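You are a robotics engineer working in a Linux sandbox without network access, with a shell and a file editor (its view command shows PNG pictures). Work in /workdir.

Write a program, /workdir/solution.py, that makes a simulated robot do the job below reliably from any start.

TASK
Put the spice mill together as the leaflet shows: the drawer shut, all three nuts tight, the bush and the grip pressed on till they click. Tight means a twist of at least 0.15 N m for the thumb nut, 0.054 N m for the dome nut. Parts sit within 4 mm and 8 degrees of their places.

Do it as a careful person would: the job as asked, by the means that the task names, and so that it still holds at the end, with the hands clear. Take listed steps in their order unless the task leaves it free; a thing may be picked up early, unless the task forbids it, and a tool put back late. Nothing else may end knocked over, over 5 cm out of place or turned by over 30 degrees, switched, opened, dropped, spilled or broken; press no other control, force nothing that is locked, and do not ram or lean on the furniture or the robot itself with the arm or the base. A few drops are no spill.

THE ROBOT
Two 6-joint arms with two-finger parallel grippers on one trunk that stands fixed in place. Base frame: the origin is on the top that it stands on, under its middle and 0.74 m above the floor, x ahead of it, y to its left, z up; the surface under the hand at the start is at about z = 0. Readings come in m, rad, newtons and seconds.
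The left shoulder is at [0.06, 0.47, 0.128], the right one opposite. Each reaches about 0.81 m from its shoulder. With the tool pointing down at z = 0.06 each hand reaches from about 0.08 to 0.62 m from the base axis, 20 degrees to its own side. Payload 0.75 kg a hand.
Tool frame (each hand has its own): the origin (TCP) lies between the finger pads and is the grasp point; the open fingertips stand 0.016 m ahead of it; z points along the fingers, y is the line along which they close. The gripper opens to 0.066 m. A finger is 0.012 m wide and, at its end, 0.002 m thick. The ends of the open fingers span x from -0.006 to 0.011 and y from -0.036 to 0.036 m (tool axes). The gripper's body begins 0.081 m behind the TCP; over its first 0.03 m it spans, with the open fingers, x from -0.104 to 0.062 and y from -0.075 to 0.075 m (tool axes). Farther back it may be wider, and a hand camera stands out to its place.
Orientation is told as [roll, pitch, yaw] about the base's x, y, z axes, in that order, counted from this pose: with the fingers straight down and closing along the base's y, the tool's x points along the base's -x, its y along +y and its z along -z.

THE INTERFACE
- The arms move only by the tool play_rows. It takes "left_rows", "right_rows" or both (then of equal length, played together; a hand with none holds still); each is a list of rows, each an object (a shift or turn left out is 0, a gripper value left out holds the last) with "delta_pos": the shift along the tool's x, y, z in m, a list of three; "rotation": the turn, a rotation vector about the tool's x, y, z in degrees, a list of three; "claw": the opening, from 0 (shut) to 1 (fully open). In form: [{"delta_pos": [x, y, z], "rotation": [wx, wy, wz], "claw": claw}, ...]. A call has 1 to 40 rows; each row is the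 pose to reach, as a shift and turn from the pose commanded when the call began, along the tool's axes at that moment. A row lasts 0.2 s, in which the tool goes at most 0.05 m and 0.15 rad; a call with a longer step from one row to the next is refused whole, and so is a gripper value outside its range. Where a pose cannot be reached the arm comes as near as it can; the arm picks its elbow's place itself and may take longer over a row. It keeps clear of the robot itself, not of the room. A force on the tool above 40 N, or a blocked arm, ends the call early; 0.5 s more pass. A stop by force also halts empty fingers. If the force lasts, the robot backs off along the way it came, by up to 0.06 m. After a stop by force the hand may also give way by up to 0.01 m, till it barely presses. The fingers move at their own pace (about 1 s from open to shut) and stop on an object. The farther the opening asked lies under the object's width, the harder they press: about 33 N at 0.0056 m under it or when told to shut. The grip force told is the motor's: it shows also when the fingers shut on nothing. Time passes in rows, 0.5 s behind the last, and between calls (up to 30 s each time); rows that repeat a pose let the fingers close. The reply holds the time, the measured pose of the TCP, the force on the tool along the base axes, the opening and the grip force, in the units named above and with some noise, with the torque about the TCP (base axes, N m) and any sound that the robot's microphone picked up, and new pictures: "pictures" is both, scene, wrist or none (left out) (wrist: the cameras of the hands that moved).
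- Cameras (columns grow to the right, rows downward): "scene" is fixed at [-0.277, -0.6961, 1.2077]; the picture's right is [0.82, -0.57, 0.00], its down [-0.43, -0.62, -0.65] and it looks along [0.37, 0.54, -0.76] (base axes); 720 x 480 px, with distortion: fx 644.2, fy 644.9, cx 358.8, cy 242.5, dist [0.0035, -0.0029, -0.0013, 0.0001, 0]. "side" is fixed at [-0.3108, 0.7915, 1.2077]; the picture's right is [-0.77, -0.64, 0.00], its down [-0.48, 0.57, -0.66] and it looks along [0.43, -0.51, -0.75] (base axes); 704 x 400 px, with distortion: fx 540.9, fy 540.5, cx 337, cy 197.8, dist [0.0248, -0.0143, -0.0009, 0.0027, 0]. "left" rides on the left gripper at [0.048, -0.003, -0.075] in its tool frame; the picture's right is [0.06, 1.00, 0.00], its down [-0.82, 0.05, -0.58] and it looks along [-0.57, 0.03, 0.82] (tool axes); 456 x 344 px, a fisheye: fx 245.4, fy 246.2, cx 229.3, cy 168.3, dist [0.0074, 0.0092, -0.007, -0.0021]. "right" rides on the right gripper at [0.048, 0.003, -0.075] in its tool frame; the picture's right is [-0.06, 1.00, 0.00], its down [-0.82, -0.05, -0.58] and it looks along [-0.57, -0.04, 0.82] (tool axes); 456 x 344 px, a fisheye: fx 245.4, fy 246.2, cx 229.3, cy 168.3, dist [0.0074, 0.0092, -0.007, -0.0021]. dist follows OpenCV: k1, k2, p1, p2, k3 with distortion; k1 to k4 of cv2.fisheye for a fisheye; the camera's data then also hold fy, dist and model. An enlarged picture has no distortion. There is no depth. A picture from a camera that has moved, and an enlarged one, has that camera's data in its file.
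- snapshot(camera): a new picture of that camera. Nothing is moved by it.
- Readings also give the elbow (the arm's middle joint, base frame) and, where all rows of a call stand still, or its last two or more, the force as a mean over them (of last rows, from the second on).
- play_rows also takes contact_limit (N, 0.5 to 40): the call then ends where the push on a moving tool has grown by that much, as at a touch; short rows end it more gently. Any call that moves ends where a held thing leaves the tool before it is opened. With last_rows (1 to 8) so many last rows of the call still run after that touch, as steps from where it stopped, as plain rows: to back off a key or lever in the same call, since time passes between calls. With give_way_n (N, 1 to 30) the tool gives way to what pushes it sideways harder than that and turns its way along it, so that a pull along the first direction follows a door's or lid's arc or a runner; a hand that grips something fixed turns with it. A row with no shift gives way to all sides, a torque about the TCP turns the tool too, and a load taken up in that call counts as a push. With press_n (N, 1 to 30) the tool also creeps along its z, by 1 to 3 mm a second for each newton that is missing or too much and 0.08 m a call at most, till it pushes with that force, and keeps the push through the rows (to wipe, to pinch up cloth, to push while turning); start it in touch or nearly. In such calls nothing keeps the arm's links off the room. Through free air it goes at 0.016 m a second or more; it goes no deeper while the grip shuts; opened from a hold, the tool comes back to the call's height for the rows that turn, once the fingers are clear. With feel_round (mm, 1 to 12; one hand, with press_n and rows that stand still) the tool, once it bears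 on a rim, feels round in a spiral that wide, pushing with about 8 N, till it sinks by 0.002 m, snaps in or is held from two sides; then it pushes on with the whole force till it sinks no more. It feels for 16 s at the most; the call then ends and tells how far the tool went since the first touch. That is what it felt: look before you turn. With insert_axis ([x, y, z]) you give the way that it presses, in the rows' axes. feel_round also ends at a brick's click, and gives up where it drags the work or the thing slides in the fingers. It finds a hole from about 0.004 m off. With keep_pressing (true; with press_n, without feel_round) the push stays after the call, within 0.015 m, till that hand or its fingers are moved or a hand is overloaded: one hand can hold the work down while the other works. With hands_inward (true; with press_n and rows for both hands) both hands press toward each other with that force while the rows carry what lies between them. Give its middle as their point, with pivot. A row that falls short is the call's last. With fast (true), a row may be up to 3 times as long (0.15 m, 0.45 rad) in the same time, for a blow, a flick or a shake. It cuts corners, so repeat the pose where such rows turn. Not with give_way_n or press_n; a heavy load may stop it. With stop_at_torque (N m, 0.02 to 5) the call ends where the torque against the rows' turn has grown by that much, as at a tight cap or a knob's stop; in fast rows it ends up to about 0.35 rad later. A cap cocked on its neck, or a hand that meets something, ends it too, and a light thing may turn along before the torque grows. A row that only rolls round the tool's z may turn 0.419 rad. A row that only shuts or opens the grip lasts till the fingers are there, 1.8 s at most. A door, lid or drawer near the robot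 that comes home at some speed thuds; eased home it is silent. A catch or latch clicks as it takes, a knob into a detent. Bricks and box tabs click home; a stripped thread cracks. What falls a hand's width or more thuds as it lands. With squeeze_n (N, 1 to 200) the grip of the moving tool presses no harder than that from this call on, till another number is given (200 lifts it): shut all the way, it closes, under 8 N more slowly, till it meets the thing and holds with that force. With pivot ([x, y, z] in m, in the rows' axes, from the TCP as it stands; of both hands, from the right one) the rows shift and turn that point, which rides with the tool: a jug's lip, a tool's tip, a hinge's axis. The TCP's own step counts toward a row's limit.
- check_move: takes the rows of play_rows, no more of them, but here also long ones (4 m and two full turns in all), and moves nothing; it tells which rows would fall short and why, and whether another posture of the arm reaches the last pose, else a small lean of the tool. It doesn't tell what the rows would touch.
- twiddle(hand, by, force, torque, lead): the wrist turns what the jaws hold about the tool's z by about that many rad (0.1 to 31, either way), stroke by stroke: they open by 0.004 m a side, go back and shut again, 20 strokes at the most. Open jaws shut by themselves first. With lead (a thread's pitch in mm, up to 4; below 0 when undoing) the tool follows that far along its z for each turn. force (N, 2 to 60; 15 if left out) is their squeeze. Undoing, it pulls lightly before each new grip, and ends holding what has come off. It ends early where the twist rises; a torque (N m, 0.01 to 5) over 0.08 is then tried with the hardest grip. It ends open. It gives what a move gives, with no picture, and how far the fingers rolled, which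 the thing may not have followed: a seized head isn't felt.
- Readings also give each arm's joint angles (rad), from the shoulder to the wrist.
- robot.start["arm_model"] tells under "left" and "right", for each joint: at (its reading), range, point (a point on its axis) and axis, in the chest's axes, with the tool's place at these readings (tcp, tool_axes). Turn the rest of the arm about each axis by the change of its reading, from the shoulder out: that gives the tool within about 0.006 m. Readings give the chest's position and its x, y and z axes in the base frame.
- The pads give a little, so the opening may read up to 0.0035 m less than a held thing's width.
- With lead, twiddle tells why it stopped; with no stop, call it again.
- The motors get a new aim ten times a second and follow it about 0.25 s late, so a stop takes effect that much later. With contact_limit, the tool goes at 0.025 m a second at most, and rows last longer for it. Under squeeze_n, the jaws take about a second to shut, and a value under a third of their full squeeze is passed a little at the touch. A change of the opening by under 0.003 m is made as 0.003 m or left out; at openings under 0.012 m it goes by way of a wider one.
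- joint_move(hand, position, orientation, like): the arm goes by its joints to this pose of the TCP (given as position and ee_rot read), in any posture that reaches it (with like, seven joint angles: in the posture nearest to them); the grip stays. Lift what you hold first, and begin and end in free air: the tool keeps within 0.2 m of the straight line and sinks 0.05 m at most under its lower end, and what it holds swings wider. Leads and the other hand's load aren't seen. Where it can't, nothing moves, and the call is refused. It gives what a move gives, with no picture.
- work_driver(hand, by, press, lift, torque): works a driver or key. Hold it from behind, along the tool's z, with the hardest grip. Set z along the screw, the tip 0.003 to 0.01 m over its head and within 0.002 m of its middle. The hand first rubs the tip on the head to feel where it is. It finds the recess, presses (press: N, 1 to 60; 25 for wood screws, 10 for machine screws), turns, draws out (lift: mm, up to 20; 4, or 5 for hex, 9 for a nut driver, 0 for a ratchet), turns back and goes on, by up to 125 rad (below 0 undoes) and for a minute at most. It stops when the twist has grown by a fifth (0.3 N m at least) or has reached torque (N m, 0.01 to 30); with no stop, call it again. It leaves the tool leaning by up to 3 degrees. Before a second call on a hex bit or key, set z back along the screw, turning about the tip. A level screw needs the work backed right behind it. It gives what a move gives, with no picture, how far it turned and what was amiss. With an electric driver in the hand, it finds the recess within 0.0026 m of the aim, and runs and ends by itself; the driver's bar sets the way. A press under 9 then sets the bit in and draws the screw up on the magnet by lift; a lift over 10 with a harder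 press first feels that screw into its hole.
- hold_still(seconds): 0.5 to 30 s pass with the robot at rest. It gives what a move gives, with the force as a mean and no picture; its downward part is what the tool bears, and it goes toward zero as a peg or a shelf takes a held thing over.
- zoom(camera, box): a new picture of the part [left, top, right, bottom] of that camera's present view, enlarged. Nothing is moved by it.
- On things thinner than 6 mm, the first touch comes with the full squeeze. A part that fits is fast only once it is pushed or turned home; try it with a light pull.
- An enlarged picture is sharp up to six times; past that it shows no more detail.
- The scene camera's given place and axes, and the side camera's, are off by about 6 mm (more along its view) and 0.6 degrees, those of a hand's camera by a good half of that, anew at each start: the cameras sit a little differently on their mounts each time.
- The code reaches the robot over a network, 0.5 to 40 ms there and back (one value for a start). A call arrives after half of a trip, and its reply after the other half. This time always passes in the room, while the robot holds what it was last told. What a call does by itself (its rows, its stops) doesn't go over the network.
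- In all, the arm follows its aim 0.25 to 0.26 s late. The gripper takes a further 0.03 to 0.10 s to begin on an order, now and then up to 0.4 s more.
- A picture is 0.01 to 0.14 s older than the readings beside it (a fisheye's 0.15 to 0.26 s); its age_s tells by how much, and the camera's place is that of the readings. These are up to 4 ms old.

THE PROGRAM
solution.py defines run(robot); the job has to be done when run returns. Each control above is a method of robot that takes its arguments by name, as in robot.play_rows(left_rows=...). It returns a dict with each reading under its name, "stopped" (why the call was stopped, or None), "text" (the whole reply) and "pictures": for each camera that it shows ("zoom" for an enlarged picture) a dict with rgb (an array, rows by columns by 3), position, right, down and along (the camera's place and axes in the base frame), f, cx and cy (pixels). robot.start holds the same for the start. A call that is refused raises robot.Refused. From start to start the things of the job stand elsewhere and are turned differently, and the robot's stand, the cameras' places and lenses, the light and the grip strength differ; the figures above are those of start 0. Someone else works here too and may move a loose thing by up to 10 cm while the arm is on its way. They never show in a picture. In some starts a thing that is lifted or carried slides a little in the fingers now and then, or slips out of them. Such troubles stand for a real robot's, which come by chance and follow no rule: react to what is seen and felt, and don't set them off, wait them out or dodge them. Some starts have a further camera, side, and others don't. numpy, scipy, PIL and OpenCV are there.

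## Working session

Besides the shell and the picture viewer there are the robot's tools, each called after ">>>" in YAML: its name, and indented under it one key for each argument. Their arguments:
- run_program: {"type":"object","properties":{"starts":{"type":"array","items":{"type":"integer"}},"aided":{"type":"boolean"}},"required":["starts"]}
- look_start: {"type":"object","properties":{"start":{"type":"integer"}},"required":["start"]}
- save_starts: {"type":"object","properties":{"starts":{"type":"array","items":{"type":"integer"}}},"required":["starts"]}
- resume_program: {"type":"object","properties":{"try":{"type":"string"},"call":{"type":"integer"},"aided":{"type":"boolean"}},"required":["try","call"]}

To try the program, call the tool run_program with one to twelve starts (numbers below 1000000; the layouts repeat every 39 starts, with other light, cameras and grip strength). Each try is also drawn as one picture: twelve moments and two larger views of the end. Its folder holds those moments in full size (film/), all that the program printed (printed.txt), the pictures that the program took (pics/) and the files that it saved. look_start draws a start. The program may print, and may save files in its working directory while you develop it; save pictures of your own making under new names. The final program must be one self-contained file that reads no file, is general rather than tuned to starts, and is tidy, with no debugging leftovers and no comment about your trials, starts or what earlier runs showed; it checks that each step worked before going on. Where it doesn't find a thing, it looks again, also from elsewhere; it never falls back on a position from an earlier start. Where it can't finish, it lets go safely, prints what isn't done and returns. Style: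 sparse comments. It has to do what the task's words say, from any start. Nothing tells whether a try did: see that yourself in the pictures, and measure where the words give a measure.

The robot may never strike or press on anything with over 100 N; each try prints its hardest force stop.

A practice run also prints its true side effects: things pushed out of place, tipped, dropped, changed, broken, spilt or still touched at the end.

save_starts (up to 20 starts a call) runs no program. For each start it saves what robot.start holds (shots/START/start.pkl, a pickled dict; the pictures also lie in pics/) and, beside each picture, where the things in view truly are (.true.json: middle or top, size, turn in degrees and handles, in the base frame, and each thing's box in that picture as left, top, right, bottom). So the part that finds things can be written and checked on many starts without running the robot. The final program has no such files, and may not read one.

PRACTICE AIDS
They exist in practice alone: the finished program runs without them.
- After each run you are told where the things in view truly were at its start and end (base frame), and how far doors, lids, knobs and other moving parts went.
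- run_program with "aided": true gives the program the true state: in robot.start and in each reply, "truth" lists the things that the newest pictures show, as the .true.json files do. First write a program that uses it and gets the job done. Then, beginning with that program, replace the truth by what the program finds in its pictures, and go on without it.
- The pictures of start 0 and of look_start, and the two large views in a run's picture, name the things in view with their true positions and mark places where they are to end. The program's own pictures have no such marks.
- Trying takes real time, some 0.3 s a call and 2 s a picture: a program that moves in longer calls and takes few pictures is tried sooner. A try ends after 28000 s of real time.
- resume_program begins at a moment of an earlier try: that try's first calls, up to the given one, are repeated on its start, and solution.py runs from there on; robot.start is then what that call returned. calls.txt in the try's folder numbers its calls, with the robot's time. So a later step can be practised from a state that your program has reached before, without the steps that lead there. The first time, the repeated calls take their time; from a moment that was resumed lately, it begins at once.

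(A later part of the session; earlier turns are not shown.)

```bash
cd /workdir; cat src/find.py
```

```text
# ---------------------------------------------------------------- finding things

SHEET = 51, 93
GRID = np.indices(SHEET).reshape(2, -1).T - [2, 46]
CELLS = np.c_[GRID * 0.015, np.full(len(GRID), 0.008)]
HANDY = (GRID % 2 == 0).all(1) & (np.abs(CELLS[:, 0] - 0.27) < 0.19) & (np.abs(CELLS[:, 1]) < 0.46)
FAR = 0.62
LEAFLET = Block((-3, 120), (-212, 212), (0, 300), T=pose(ry(26 * DEG)))
# Colours as brightness, redness and yellowness, in logarithms, against those of the table.
TINT = np.array([[1 / 3, 1 / 3, 1 / 3], [1, -1, 0], [0.5, 0.5, -1]], np.float32)
SHADE = np.array([1, -0.15, -0.2])
TINTS = {DRAWER: (-0.45, 0.16, 0.23), SPINDLE: (-0.2, -0.05, -0.2), RING: (-0.84, 0.05, -0.03), HOPPER: (-0.46, 0.2, 0.83),
         BRIDGE: (-0.49, -0.47, -0.2), THUMB_NUT: (-0.47, 0.14, 0.81), BUSH: (0.29, -0.13, -0.32), SPACER: (-1.09, -0.03, -0.22),
         COLLAR: (-0.14, -0.08, -0.22), CRANK: (-0.49, -0.47, -0.2), DOME_NUT: (-0.14, -0.02, -0.1), GRIP: (-0.41, 0.36, 0.43),
         WOOD: (0.02, 0.03, 0.09)}


def edge_energy(view):
    mix = np.array([[0.45, 0.45, 0.45], [1.8, -1.8, 0], [0.9, 0.9, -1.8]], np.float32)
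    im = cv2.GaussianBlur(view.log @ mix.T, (0, 0), 0.7)
    return np.sqrt(sum((cv2.Sobel(im, -1, *d, scale=0.125)**2).sum(2) for d in ((1, 0), (0, 1))))


def eroded(mask, size):
    return cv2.erode(mask.astype(np.uint8), np.ones((size, size))) > 0


def unhidden(eye, P, ok, blocks, margin):
    ok = ok.copy()
    for block in blocks:
        ok[ok] = ~block.hides(eye, P[ok], margin)
    return ok


def on_table(kind, p, yaw):
    return pose(rz(yaw), (p[0], p[1], 0)) @ shift(*-apply(kind.rest, kind.middle)[:2]) @ kind.rest


def woody(tint):
    """The colours against the table's, and how far each is from the table's, lit or shaded."""
    likely = (np.abs(tint[:, 1] - 0.19) < 0.17) & (np.abs(tint[:, 2] - 0.43) < 0.25) & (tint[:, 0] > 4.3)
    tint = tint - (np.median(tint[likely], 0) if likely.any() else 0)
    return tint, np.linalg.norm((tint - np.clip(tint[:, :1], -0.8, 0.2) * SHADE) / [0.35, 0.1, 0.13], axis=1)


class Study:
    """Finds out what an enlarged picture shows on the table; the others are the bodies already known in it."""

    def __init__(self, view, camera, others):
        self.view, self.camera, self.others = view, camera, others
        self.shape = view.h // 3, view.w // 3
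        px = np.indices(self.shape)[::-1].reshape(2, -1).T * 3 + 1.0
        self.rays = view.rays(px)
        self.depth = first_hit(others, 0 * self.rays, self.rays)
        self.tint, self.off_wood = woody(view.sample(view.log, px) @ TINT.T)

    def image(self, values):
        return values.reshape(self.shape).astype(np.float32)

    def like(self, kind):
        off = np.linalg.norm((self.tint - TINTS[kind]) / [0.35, 0.1, 0.13], axis=1)
        return (off < 2.5) & ((off < self.off_wood + 0.3) | (kind is WOOD))

    def judge(self, kind, T):
        """Fits a pose; tells how well shape and colour agree with it, and how much of the part shows."""
        loose = kind.rest[2, 2] < 0.9
        tilt = 5 if loose else 0.2
        F, _, edges = fit(self.view, kind.shape, inv(self.camera) @ T, self.others, (10, 10, 2 if loose else 0.3), (tilt, tilt, 10), T[:3, :3])
        depth = first_hit([(kind.shape, F)], 0 * self.rays, self.rays)
        inside = depth < self.depth
        away = cv2.distanceTransform(self.image(np.isinf(depth)).astype(np.uint8), cv2.DIST_L2, 3).ravel() * 3 * norm(F[:3, 3]) / self.view.f[0]
        around = (away > 0.002) & (away < 0.007) & np.isinf(self.depth)
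        if inside.sum() < 20 or around.sum() < 20:
            return 0.0, T, 0.0
        colour = norm((np.median(self.tint[inside], 0) - TINTS[kind]) / [0.2, 0.06, 0.1])
        filled, apart = self.like(kind)[inside].mean(), (self.off_wood[around] < 1.3).mean()
        X = apply(F, kind.points)
        far = np.linalg.norm(X, axis=1)
        shown = self.view.inside(self.view.pixels(X)) & (first_hit(self.others, 0 * X, X / far[:, None]) > far)
        if kind is WOOD:
            hole = np.linalg.norm(np.cross(self.rays, apply(F, (0, 0, 0.022))), axis=1) < 0.003
            edges *= np.clip(-3 * self.tint[hole, 0].sum() / max(hole.sum(), 1), 0, 1)
        return edges * min(1, filled + 0.3) * apart**2 / (1 + (colour / 5)**4), self.camera @ F, shown.mean()

    def propose(self, kind, middle, reach):
        """The likeliest poses of such a part within reach of the middle."""
        view, C, eye = self.view, inv(self.camera), self.camera[:3, 3]
        pixel, height = norm(eye - middle) / view.f[0], apply(kind.rest, kind.middle)[2]
        like = self.like(kind) & np.isinf(self.depth)
        if like.sum() * (3 * pixel)**2 < 0.003 * kind.radius:
            return []
        n = 2 * round(0.0007 / pixel) + 3
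        gate = np.clip(3 * cv2.blur(self.image(like), (n, n)), 0, 1)

        def slide(p, yaw, reach, cell):
            T, score = coarse(view, kind.shape, C @ on_table(kind, p, yaw), (), reach / pixel, max(2, round(cell / pixel)), gate)
            ray = apply(self.camera @ T, kind.middle) - eye
            return score, eye + ray * (height - eye[2]) / ray[2], yaw

        def polish(p, yaw):
            return max((slide(p, yaw + d * step, 0.008, 0.0012) for d in (-0.5, -0.25, 0, 0.25, 0.5)), key=first)

        step, cell = 0.008 / kind.radius, min(0.003, 0.1 * kind.radius)
        if kind.round and kind.rest[2, 2] > 0.9:
            return [on_table(kind, slide(slide(middle, 0, reach, cell)[1], 0, 0.004, 0.001)[1], 0)]
        span = 2 * math.pi / {WOOD: 4, BRIDGE: 2}.get(kind, 1)
        tries = sorted((slide(middle, yaw, reach, cell) for yaw in np.arange(0, span, step)), key=first)[-3:]
        _, p, yaw = max((polish(p, yaw) for _, p, yaw in tries), key=first)
        return [on_table(kind, p, yaw), on_table(kind, *polish(p, yaw + span / 2)[1:])]

    def best(self, middle, reach, least):
        """The part that the picture shows best, if it shows one well."""
        found = [(*self.judge(kind, T), kind) for kind in KINDS for T in self.propose(kind, middle, reach)]
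        score, T, shown, kind = max(found, key=lambda f: f[0] * f[3].radius**0.25, default=(0, 0, 0, 0))
        return Part(kind, T) if score > least and shown > 0.7 else None


class Finder(Scene):
    """Keeps a map of the table's cells: which were seen clean, and how often one showed something unknown."""

    def in_sight(self, arm, camera, P):
        """Which points a camera on the open hand would show."""
        local = apply(inv(camera), P)
        ok = arm.wide.inside(arm.wide.pixels(local), 4)
        rays = local[ok] / np.linalg.norm(local[ok], axis=1)[:, None]
        ok[ok] = np.isinf(first_hit([(fingers(OPEN), inv(arm.mount))], 0 * rays, rays))
        return unhidden(camera[:3, 3], P, ok, self.fixed + [b for p in self.parts if p.fitted for b in p.blocks()], 0.004)

    def find_leaflet(self):
        """The leaflet stands behind the mill; its white margin tells where."""
        poses = np.mgrid[0.15:0.31:0.005, -0.18:0.18:0.01, -0.3:0.3:0.02].reshape(3, -1)
        rim = [(y, 0, 0, 1) for y in np.linspace(-200, 200, 17)] + [(s * 210, z, -s, 0) for s in (1, -1) for z in range(15, 130, 20)]
        rim = np.array(rim) * MM
        score = 0
        for arm in self.arms:
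            target = np.array([0.22, 0.0, 0.0])
            gazes = (arm.solve(arm.gaze(target, arm.heading(target), slant * DEG, d)) for slant, d in ((45, 0.5), (50, 0.55), (55, 0.6)))
            q = next((q for q in gazes if q is not None and self.free(arm, q)), None)
            if q is None:
                continue
            self.travel(arm, q)
            view = arm.snapshot()
            white = view.log[..., 2] - view.log[..., 0] + 0.3 * view.log[..., 1]
            white = np.clip(white - np.median(white[:100, 100:-100]), 0, 0.4)
            sides = []
            for inset in (4, -4):
                y, s = (rim[:, :2] + inset * rim[:, 2:]).T
                x, (px, py, yaw) = s * math.sin(27 * DEG), poses[:, :, None]
                P = np.stack(np.broadcast_arrays(px + x * np.cos(yaw) - y * np.sin(yaw), py + x * np.sin(yaw) + y * np.cos(yaw),
                                                 s * math.cos(27 * DEG)), 2)
                sides.append(view.sample(white, view.pixels(apply(inv(arm.camera), P.reshape(-1, 3))).reshape(len(P), -1, 2)))
            score = score + (sides[0] - sides[1]).mean(1)
            self.park(arm)
        x, y, yaw = poses[:, np.argmax(score)]
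        if np.max(score) > 0.06:
            self.fixed[-1] = LEAFLET.placed(pose(rz(yaw), (x, y, 0)))

    def missing(self):
        return [k for k in KINDS if sum(p.kind is k for p in self.parts) < (2 if k is THUMB_NUT else 1)]

    def study(self, arm, points, margin, skip=None):
        return Study(arm.zoom(points, margin), arm.camera, self.bodies(arm, np.mean(points, 0), skip))

    def identify(self, arm, P, least):
        middle = (P.min(0) + P.max(0)) / 2
        part = self.study(arm, P, 0.03).best(middle, np.linalg.norm(P - middle, axis=1).max() + 0.015, least)
        if part and part.kind not in self.missing():
            stale = [p for p in self.parts if p.kind is part.kind and not p.fitted and norm(p.middle - part.middle) < 0.13]
            if len(stale) != 1:
                return None
            self.parts.remove(stale[0])
        return part

    def table_top(self, arm, view):
        """The point of the table behind each pixel, whether it is in view, and whether the top reaches that far."""
        eye, shape = arm.camera[:3, 3], (view.h, view.w)
        rays = view.rays(np.indices(shape)[::-1].reshape(2, -1).T) @ arm.camera[:3, :3].T
        P = eye + rays * ((0.008 - eye[2]) / np.minimum(rays[:, 2], -0.1))[:, None]
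        shown = rays[:, 2] < -0.57
        shown[shown] = self.in_sight(arm, arm.camera, P[shown])
        shown = unhidden(eye, P, shown, arm_blocks(self.other(arm)) + arm_blocks(arm)[:1], 0.005)
        shown = eroded(shown.reshape(shape), 9).ravel()
        wood = shown.copy()
        wood[shown] = woody(view.log.reshape(-1, 3)[shown] @ TINT.T)[1] < 1
        wood = eroded(wood.reshape(shape), 5)
        labels = cv2.connectedComponents(wood.astype(np.uint8))[1].ravel()
        core = np.all(np.abs(apply(inv(self.origin), P)[:, :2] - [0.33, 0]) < [0.28, 0.55], 1) & wood.ravel()
        top = P[np.isin(labels, labels[core]), :2][::5]
        if len(top) < 100:
            return P, shown, np.zeros(len(P), bool)
        sides = ConvexHull(top).equations
        return P, shown, (P[:, :2] @ sides[:, :2].T + sides[:, 2]).max(1) < -0.008

    def look(self, arm, least):
        """Takes a wide picture and a close one of each unknown thing in it."""
        view = arm.snapshot()
        eye, shape = arm.camera[:3, 3], (view.h, view.w)
        P, shown, top = self.table_top(arm, view)
        free = unhidden(eye, P, shown & top, [b for p in self.parts if not p.fitted for b in p.blocks()], 0.008)
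        energy, tried = edge_energy(view), apply(inv(self.origin), P)[:, 0] > FAR
        for _ in range(12):
            heat = cv2.GaussianBlur(energy * free.reshape(shape), (0, 0), 2.5)
            warm = heat.ravel() * ~tried
            if warm.max() < 0.045 or not self.missing():
                break
            labels = cv2.connectedComponents((heat > 0.036).astype(np.uint8))[1].ravel()
            blob = (labels == labels[warm.argmax()]) & (np.linalg.norm(P - P[warm.argmax()], axis=1) < 0.16)
            part = self.identify(arm, P[blob], least)
            if part:
                self.parts.append(part)
                free = unhidden(eye, P, free, part.blocks(), 0.008)
            else:
                tried |= blob
        px = view.pixels(apply(inv(arm.camera), self.cells))
        at_cells = lambda mask: (view.sample(eroded(mask.reshape(shape), 7).astype(np.uint8), px) > 0) & view.inside(px, 8)
        clean = at_cells(shown & top & (heat.ravel() < 0.045))
        self.clean |= clean
        self.odd += at_cells(shown) & ~clean

    def search(self, where, least=0.15, enough=math.inf):
        """Looks at these cells from one place after another, while a part is missing or enough new cells can be seen."""
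        self.clean[where], self.odd[where] = False, 0
        posts = [(arm, post(arm, heading, reach, 0.28, lean)) for arm in self.arms for heading in range(-60, 121, 15)
                 for reach in (0.16, 0.26, 0.36, 0.46) for lean in (0, 20)]
        posts = [(arm, q) for arm, q in posts if q is not None and self.free(arm, q)]
        shown = []
        for arm, q in posts:
            camera = arm.at(q) @ arm.mount
            near = np.linalg.norm(self.cells - camera[:3, 3], axis=1) < 1.45 * camera[2, 3]
            near[near] = self.in_sight(arm, camera, self.cells[near])
            shown.append(eroded(near.reshape(SHEET), 3).ravel() & where)
        worth, last = np.where(CELLS[:, 0] > FAR, 0.5, 1.0), None
        while posts and (self.missing() or enough < math.inf):
            gains = np.array(shown) @ (worth * ~self.clean * (self.odd < 3)) * [1 if arm is last else 0.6 for arm, _ in posts]
            best = gains.argmax()
            if gains[best] < (3 if set(self.missing()) - {WOOD} else min(enough, 50)):
                break
            last, q = posts.pop(best)
            worth[shown.pop(best)] *= 0.4
            self.park(self.other(last))
            self.travel(last, q, claw=OPEN)
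            self.look(last, least)

    def find(self, near=None):
        """Finds what is missing, first round a point and then everywhere."""
        everywhere = np.ones(len(CELLS), bool)
        rounds = [(everywhere, 0.15), (everywhere, 0.1)]
        if near is not None:
            rounds.insert(0, (np.linalg.norm((self.cells - near)[:, :2], axis=1) < 0.15, 0.15))
        for where, least in rounds:
            if set(self.missing()) - {WOOD}:
                self.search(where, least)
        for kind in set(self.missing()) - {WOOD}:
            raise Trouble('the %s was not found' % kind.name)

    def survey(self):
        self.cells = apply(self.origin, CELLS)
        self.clean, self.odd = np.zeros(len(CELLS), bool), np.zeros(len(CELLS), int)
        self.find_leaflet()
        self.search(np.ones(len(CELLS), bool), enough=60)
        self.find()
        beside = np.abs(apply(inv(self.fixed[-1].T), self.cells)[:, 1]) > 0.24
        unknown = (~self.clean & beside & (CELLS[:, 0] > FAR - 0.02)).reshape(SHEET)
        for band in np.array_split(np.arange(SHEET[1]), 19):
            rows = np.flatnonzero(unknown[:, band].any(1))
            if len(rows):
                corners = CELLS.reshape(*SHEET, 3)[rows[0], band] / MM
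                self.fixed.insert(0, Block((corners[0, 0], 900), (corners[0, 1] - 8, corners[-1, 1] + 8), (0, 190), T=self.origin))

    def sight(self, arm, part):
        """Measures a loose part's place anew; tells whether it is there."""
        kind, C = part.kind, inv(arm.camera)
        study = self.study(arm, apply(part.T, kind.points), 0.02, part)
        near = coarse(study.view, kind.shape, C @ part.T, study.others, 0.008 * study.view.f[0] / norm(apply(C, part.middle)))[0]
        score, T, _ = study.judge(kind, pose(part.T[:3, :3], (arm.camera @ near)[:3, 3]))
        for guess in study.propose(kind, part.middle, 0.03):
            other, U, _ = study.judge(kind, guess)
            if other > 1.15 * score:
                score, T = other / 1.15, U
        say('  sight', kind.name, score, (apply(T, kind.middle) - part.middle) * 1000)
        if score > 0.09:
            part.T = T
        return score > 0.09
```

```bash
cd /workdir; cat src/job.py
```

```text
# ---------------------------------------------------------------- handling

RISE = 0.055
SPARE = 0.012
Way = collections.namedtuple('Way', 'cost arm grasp start goal')
LANE = Block((-180, -60), (-35, 35), (0, 60))
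SEARCH = [0.001 * math.sqrt(k) * rz(2.4 * k)[:, 0] for k in range(6)]


def strain(q):
    return (0.6 * abs(q[3]) + 3 * max(0, abs(q[5]) - 2.2) + 8 * max(0, 0.7 + BEND - q[2])
            + 5 * max(0, 0.6 - q[4]) + 8 * max(0, q[4] - 2.05))


class Seat:
    """Where a part goes: its equivalent poses, the way out of them, and how far out (mm) it is free of the mill."""

    def __init__(self, poses, free, out=EZ, hover=(0, 0, 25)):
        self.poses, self.free, self.out, self.hover = poses, free * MM, out, np.array(hover) * MM

    def stations(self, T):
        at = lambda d: shift(*self.out * d) @ T
        return [T, at(self.free / 2), shift(*self.hover) @ at(self.free + 0.003)]


class Hands(Finder):
    def spread(self, kind):
        return min(OPEN, kind.width + SPARE)

    def cost(self, arm, poses, opening, blocks, close=()):
        """How awkward it is to pass through these tool poses; the close blocks may be all but touched."""
        qs = [arm.solve(T) for T in poses]
        if any(q is None or q[2] < BEND + 0.3 for q in qs):
            return math.inf
        hand, gap = hand_balls(opening), 0.008
        for q in qs:
            balls = arm_balls(arm, q, hand)
            gap = clearance(balls, blocks, gap)
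            if gap < 0.002 or clearance(balls, [TABLE, *close], 0.001) < 0.0004:
                return math.inf
        return max(map(strain, qs)) + (0.008 - gap) / 0.002

    def ways_in(self, kind, T):
        back = shift(z=-0.022) if kind is HOPPER else np.eye(4)
        return [T, T @ back, shift(z=RISE / 2) @ T @ back, shift(z=RISE) @ T @ back]

    def pick_cost(self, arm, part, T, G, blocks):
        """The best of the part's equivalent poses to take it in by the grasp G."""
        kind, best = part.kind, (math.inf, None)
        own = [] if kind is HOPPER else [b.placed(T) for b in kind.blocks]
        if kind.round and abs(T[2, 2]) < 0.9:
            level = T @ pose(rz(math.atan2(T[2, 1], T[2, 0])))
            starts = [(abs(a) / 10, level @ t @ pose(rz(a * DEG))) for t in turns(2) for a in (0, -15, 15)]
        else:
            starts = [(0, T @ t) for t in turns(24 if kind.round else 2 if kind is BRIDGE else 1)]
        for extra, S in starts:
            if (S @ G)[2, 2] < -0.4 and extra < best[0]:
                best = min(best, (extra + self.cost(arm, self.ways_in(kind, S @ G), self.spread(kind), blocks, own), S), key=first)
        return best

    def seat_cost(self, arm, part, seat, G, skip):
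        stack = [p for p in self.parts if p.fitted]
        blocks = [b for b in self.obstacles([part, *stack, *skip]) if b not in FRAME_BLOCKS]
        if any(clearance(as_balls(apply(S, part.kind.points)), blocks) < 0.004 for S in seat.stations(seat.poses[0])):
            return math.inf, None
        close = FRAME_BLOCKS + [b for p in stack for b in p.blocks()]
        costs = [(self.cost(arm, [S @ G for S in seat.stations(T)], part.kind.width + 0.008, blocks, close), T) for T in seat.poses]
        return min(costs, key=first)

    def endings(self, part, seat, skip=()):
        """The ways to put the part in its seat; with no seat, all ways to carry it."""
        if seat is None:
            return [Way(extra, arm, G, None, None) for arm in self.arms for G, extra in part.kind.holds]
        ways = [Way(extra + cost, arm, G, None, goal) for arm in self.arms for G, extra in part.kind.grasps
                for cost, goal in [self.seat_cost(arm, part, seat, G, skip)]]
        return sorted((w for w in ways if w.cost < math.inf), key=first)

    def ways(self, part, T, endings, skip=()):
        """Those of the endings that can begin with taking the part at T, the best first."""
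        blocks = self.obstacles([part, *skip])
        ways = [w._replace(cost=w.cost + cost, start=start) for w in endings for cost, start in [self.pick_cost(w.arm, part, T, w.grasp, blocks)]]
        return sorted((w for w in ways if w.cost < math.inf), key=first)

    def spots(self, part, arms, keep_free):
        """Poses for the part on free table, the handiest first."""
        kind = part.kind
        P = self.cells[HANDY & self.clean]
        blocks = self.obstacles([part]) + keep_free + ([] if kind is DRAWER else [LANE])
        room = np.min([b.distance(P + [0, 0, z]) for b in blocks for z in (0, 0.07)], 0) - kind.radius
        reach = [np.linalg.norm(P[:, :2] - apply(arm.base, SHOULDER[arm.side])[:2], axis=1) for arm in arms]
        cost = np.max(np.abs(np.array(reach) - 0.35), 0)**2 * 10 + 8 * np.maximum(0, 0.06 - room) + 0.3 * np.linalg.norm(P - part.middle, axis=1)
        middle = apply(kind.rest, kind.middle) * [1, 1, 0]
        for i in np.argsort(cost):
            if room[i] > 0.015:
                for turn in turns(1 if kind.round and kind.rest[2, 2] > 0.9 else 4 if kind is BRIDGE else 8):
                    yield shift(*P[i, :2]) @ turn @ shift(*-middle) @ kind.rest

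    def relay(self, part, endings, keep_free=(), skip=()):
        """A way to lay the part down where one of the endings can begin."""
        firsts, found = self.ways(part, part.T, self.endings(part, None), skip), []
        blocks = self.obstacles([part])
        for giver, taker in itertools.product(self.arms, self.arms):
            gives, takes = [w for w in firsts if w.arm is giver][:4], [w for w in endings if w.arm is taker][:4]
            enough = len(found) + 4
            for spot in itertools.islice(self.spots(part, (giver, taker), list(keep_free)), 200 if gives and takes else 0):
                later = self.ways(part, spot, takes)
                found += sorted((w._replace(cost=w.cost + cost + later[0].cost, goal=goal) for w in gives if later
                                 for cost, goal in [self.pick_cost(giver, part, spot, w.grasp, blocks)] if cost < math.inf), key=first)[:1]
                if len(found) >= enough:
                    break
        return min(found, key=first, default=None)

    def plan(self, part, seat):
        """What to move next for the part to reach its seat, and how."""
        endings = self.endings(part, seat)
        ways = self.ways(part, part.T, endings)
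        if ways and ways[0].cost < 6:
            return part, ways[0], True
        relay = self.relay(part, endings)
        if ways and (relay is None or relay.cost + 3 > ways[0].cost):
            return part, ways[0], True
        if relay:
            return part, relay, False
        spot = part.middle if endings else seat.stations(seat.poses[0])[1][:3, 3]
        near = sorted((p for p in self.parts if p is not part and not p.fitted and p.kind.holds), key=lambda p: norm(p.middle - spot))[:5]
        carry = self.endings(part, None)
        for skip in itertools.chain(*(itertools.combinations(near, n) for n in range(1, 6))):
            if self.ways(part, part.T, carry, skip) if endings else self.endings(part, seat, skip):
                for other in skip:
                    way = self.relay(other, self.endings(other, None), [Block(60, None, (0, 50), spot[:2] / MM)])
                    if way:
                        return other, way, False
        raise Trouble('no way to take the %s to its place' % part.kind.name)

    def pinch(self, arm, part, G):
        """Comes down on the part and shuts the fingers; tells whether they hold it."""
        kind, T = part.kind, part.T @ G
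        hop = -0.012 * T[:3, 2] if kind is HOPPER else HOP
        near = T @ shift(z=-0.022) if kind is HOPPER else shift(z=min(0.03, kind.points[:, 2].max() + 0.003)) @ T
        arm.go(arm.line(near), claw=self.spread(kind))
        arm.settle(near, PAD, np.array([1.5, 1.5, 3]), 1.5, hop)
        arm.nudge(arm.error(T, PAD)[0] * 0.9, speed=0.5)
        arm.settle(T, PAD, 0.7, 0.8, hop)
        arm.claw(0, squeeze_n=200)
        if arm.opening < 0.0008 or abs(arm.opening - kind.width + 0.001) > 0.003:
            arm.claw(self.spread(kind))
            arm.go(arm.line(near), speed=0.5)
            self.rise(arm, RISE)
            return False
        arm.held, arm.grasp, arm.carrying = part, inv(part.T) @ arm.T, arm.opening
        arm.grasp = arm.grasp @ shift(y=(inv(arm.grasp) @ G)[1, 3])
        return True

    def take(self, arm, part, G, start):
        kind = part.kind
        self.park(self.other(arm))
        part.T = start
        self.travel(arm, arm.solve(self.ways_in(kind, start @ G)[-1]), claw=OPEN)
        if not self.sight(arm, part):
            self.lose(part, part.middle)
            raise Trouble('the %s is not where it lay' % kind.name)
        part.T = part.T @ min(turns(360 if kind.round else 2 if kind is BRIDGE else 1), key=lambda t: -np.trace(inv(start) @ part.T @ t))
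        if norm(part.middle - apply(start, kind.middle)) > 0.007 or norm(offset(start, part.T)[3:]) > 10 * DEG:
            raise Trouble('the %s has moved' % kind.name)
        if not self.pinch(arm, part, G):
            raise Trouble('the fingers missed the %s' % kind.name)
        arm.go(arm.line(shift(z=RISE) @ arm.T), speed=0.5)

    def lose(self, part, near):
        self.parts.remove(part)
        self.lost_near = near

    def check_hold(self, arm):
        """Measures how the part sits in the fingers."""
        part, C = arm.held, inv(arm.camera)
        kind, T, axes = part.kind, C @ self.place(part), inv(arm.grasp)[:3, :3]
        view, others = arm.zoom(apply(self.place(part), kind.points), 0.008), self.bodies(arm, arm.T[:3, 3], part)
        near = [T @ pose(rz(a * DEG)) for a in ((0, -3, 3, -7, 7) if kind is CRANK else (0,))]
        T, _, score = max((fit(view, kind.shape, T, others, (1, 0.5, 0.4), (1, 3, 1), axes) for T in near), key=lambda f: f[2])
        pads = inv(arm.mount) @ shift(*PAD - 0.004 * EZ)
        slid = [moved(pads, np.r_[x * MM, 0, z * MM, 0, a * DEG, 0]) @ inv(pads) @ T
                for x in (-3, 0, 3) for z in (0, 2, 4, 7) for a in (-18, -12, -6, 0, 6, 12, 18)]
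        slid.sort(key=lambda T: -coarse(view, kind.shape, T, others, 3)[1])
        U, _, other = max((fit(view, kind.shape, T, others, (1.5, 0.5, 1.5), (1, 4, 1), axes) for T in slid[:3]), key=lambda f: f[2])
        say('  hold?', score, other, six(offset(pads, U @ inv(T) @ pads)))
        if other > 1.2 * score + 0.02:
            T, score = U, other
        if kind.round:
            T = T @ pose(rz(-offset(inv(arm.grasp @ arm.mount), T)[5]))
        arm.grasp = inv(arm.mount @ T)
        return score

    def hover(self, arm, seat, goal):
        """Takes the held part to where the camera sees past it to its seat."""
        T = seat.stations(goal)[-1] @ arm.grasp
        ahead = unit((T @ arm.mount)[:3, 2] * [1, 1, 0]) * (seat.out is EZ)
        q = next((q for d in (0.02, 0.01, 0) for q in [arm.solve(shift(*ahead * d) @ T)] if q is not None and q[2] > BEND + 0.3), None)
        if q is None:
            raise Trouble('a pose is out of reach')
        self.travel(arm, q)
        self.check_hold(arm)

    def depth(self, arm, goal, out):
        return (self.place(arm.held)[:3, 3] - goal[:3, 3]) @ out

    def feed(self, arm, goal, out, end=0.0, push=4.0, step=0.008):
        """Moves the held part along its way until it is at the end or pushes with so many newtons; tells how far it is short."""
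        now, ahead, idle = self.depth(arm, goal, out), 0.0, arm.force @ out
        while now > end + 0.0005 and ahead < 0.002 * push + 0.004:
            size = min(now - end + 0.001, step, 0.003 if ahead > 0.002 else step)
            aside = goal[:3, 3] + out * now - self.place(arm.held)[:3, 3]
            if not arm.nudge(aside * max(0, 0.6 - 0.0006 / norm(aside)) - out * size, speed=0.25):
                break
            before, now = now, self.depth(arm, goal, out)
            slow = before - now < 0.6 * size
            ahead = size - (before - now) + ahead * slow
            if slow and arm.force @ out - idle > push:
                break
        return now - end

    def rub(self, arm, radius, yaw):
        """Circles and rocks the held part on what it rests on, so that it finds its way in."""
        t = np.linspace(0, 1, 37)[1:]
        moves = [(radius * MM * math.sin(math.pi * u)**0.5 * rz(10 * math.pi * u)[:, 0], yaw * DEG * math.sin(2 * math.pi * u) * EZ) for u in t[:-1]]
        arm.sway([*moves, (np.zeros(3), np.zeros(3))], inv(arm.grasp)[:3, 3])

    def enter(self, arm, mouth, depth, mm=0.4, deg=1.0, yaw=0):
        """Gets the held part so deep (mm) past the pose where it first can touch."""
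        for k, aside in enumerate(SEARCH):
            T = shift(*aside) @ mouth
            if k:
                arm.nudge(0.014 * EZ, speed=0.4, rest=2)
                self.check_hold(arm)
            self.poise(arm, shift(z=0.003) @ T, mm, deg)
            for again in (True, False):
                if self.feed(arm, T, EZ, -depth * MM) < min(0.002, depth * MM / 2):
                    return
                if again:
                    self.rub(arm, 2.5, yaw * min(k + 1, 3))
        raise Trouble('the %s does not go in' % arm.held.kind.name)

    def home(self, arm, goal, beyond=0.001):
        """Lowers the held part into its seat."""
        for _ in range(3):
            if self.feed(arm, goal, EZ, -beyond) - beyond < 0.002:
                return
            self.rub(arm, 1.5, 0)
        raise Trouble('the %s does not go home' % arm.held.kind.name)

    def press(self, part, opening, play):
        """Presses the part down with the fingertips until it clicks."""
        top = apply(part.T, (0, 0, part.kind.points[:, 2].max()))
        blocks, ways = self.obstacles([p for p in self.parts if p.fitted]), []
        for arm, lean, roll in itertools.product(self.arms, np.arange(0, 25, 3) * DEG, (0, math.pi)):
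            corner = PAD + [0.005 * math.cos(roll) * (lean > 0), 0, 0]
            T = pose(attitude(arm.heading(top), lean, roll), top) @ shift(*-corner)
            ways.append((self.cost(arm, [T, shift(z=0.05) @ T], opening, blocks) + lean * 10, arm, T, corner))
        cost, arm, T, corner = min(ways, key=first)
        if cost == math.inf:
            raise Trouble('no way to press the %s' % part.kind.name)
        self.park(self.other(arm))
        self.travel(arm, arm.solve(shift(z=0.05) @ T), claw=0.03)
        seen = fit(arm.zoom([top], 0.03), part.kind.shape, inv(arm.camera) @ part.T, self.bodies(arm, top, part),
                   (play, play, 1), (1, 1, 1), np.eye(3), play)[0]
        say('  top', (apply(arm.camera @ seen, part.kind.middle) - part.middle) * 1000)
        T = shift(*(apply(arm.camera @ seen, part.kind.middle) - part.middle)[:2]) @ T
        arm.go(arm.line(shift(z=0.003) @ T), speed=0.5, claw=opening)
        arm.settle(shift(z=0.003) @ T, corner, np.array([0.8, 0.8, 1.5]), 0.8)
        arm.nudge(-0.006 * EZ, speed=0.25)
        for newtons in (10, 17, 24, 30, 35, 48):
            going = arm.push(-newtons * EZ, corner)
            clicked = 'snap' in arm.text
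            say('  press', newtons, arm.force, (apply(arm.T, corner) - top) * 1000)
            if clicked or not going:
                break
        arm.relax()
        self.rise(arm, 0.06)
        return clicked

    def poise(self, arm, T, mm, deg, nose=(0, 0, 0)):
        """Brings the held part down to T, in free air."""
        arm.go(arm.line(shift(z=0.008) @ T @ arm.grasp), speed=0.5)
        arm.go(arm.line(T @ arm.grasp), speed=0.3)
        arm.settle(T @ arm.grasp, apply(inv(arm.grasp), nose), np.array([mm, mm, mm + 0.8]), deg)

    def lay(self, arm, goal):
        part = arm.held
        self.travel(arm, arm.solve(shift(z=RISE) @ goal @ arm.grasp))
        self.poise(arm, shift(z=0.004) @ goal, 2, 2)
        self.feed(arm, goal, EZ, -0.001, 2)
        self.release(arm)
        part.T = shift(*(part.T - goal)[:2, 3]) @ goal

    def put_down(self, arm):
        part, blocks = arm.held, self.obstacles([arm.held])
        for spot in itertools.islice(self.spots(part, [arm], []), 400):
            cost, goal = self.pick_cost(arm, part, spot, arm.grasp, blocks)
            if cost < 5:
                return self.lay(arm, goal)
        raise Trouble('no place to put the %s down' % part.kind.name)

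    def recover(self):
        """Frees both hands and finds what has gone astray."""
        for arm in self.arms:
            with contextlib.suppress(Trouble):
                arm.relax()
                if arm.held and not arm.carrying:
                    arm.claw(self.spread(arm.held.kind))
                if norm(arm.T[:2, 3]) < 0.13:
                    self.rise(arm, max(0.27 - arm.T[2, 3], 0.01))
                if arm.carrying:
                    self.put_down(arm)
            if arm.held and not arm.carrying:
                if not arm.held.fitted:
                    self.lose(arm.held, arm.T[:3, 3])
                arm.held = None
        self.find(self.lost_near)

    def release(self, arm, leave=0.06):
        part = arm.held
        part.T = self.place(part)
        arm.relax()
        arm.claw(part.kind.width + 0.008)
        arm.held = None
        if part.kind is HOPPER:
            arm.go(arm.line(arm.T @ shift(z=-0.022)), speed=0.5)
        self.rise(arm, leave)

    def rise(self, arm, height):
        """Goes straight up, drawing the hand in where the arm's reach ends."""
        inward = -rz(arm.heading(arm.T[:3, 3]))[:, 0]
        for back in np.arange(5) * 0.15:
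            T = shift(*(EZ + back * inward) * height) @ arm.T
            q = arm.solve(T)
            if q is not None and q[2] > BEND + 0.2:
                break
        arm.go(arm.line(T), speed=0.6, rest=1)
```

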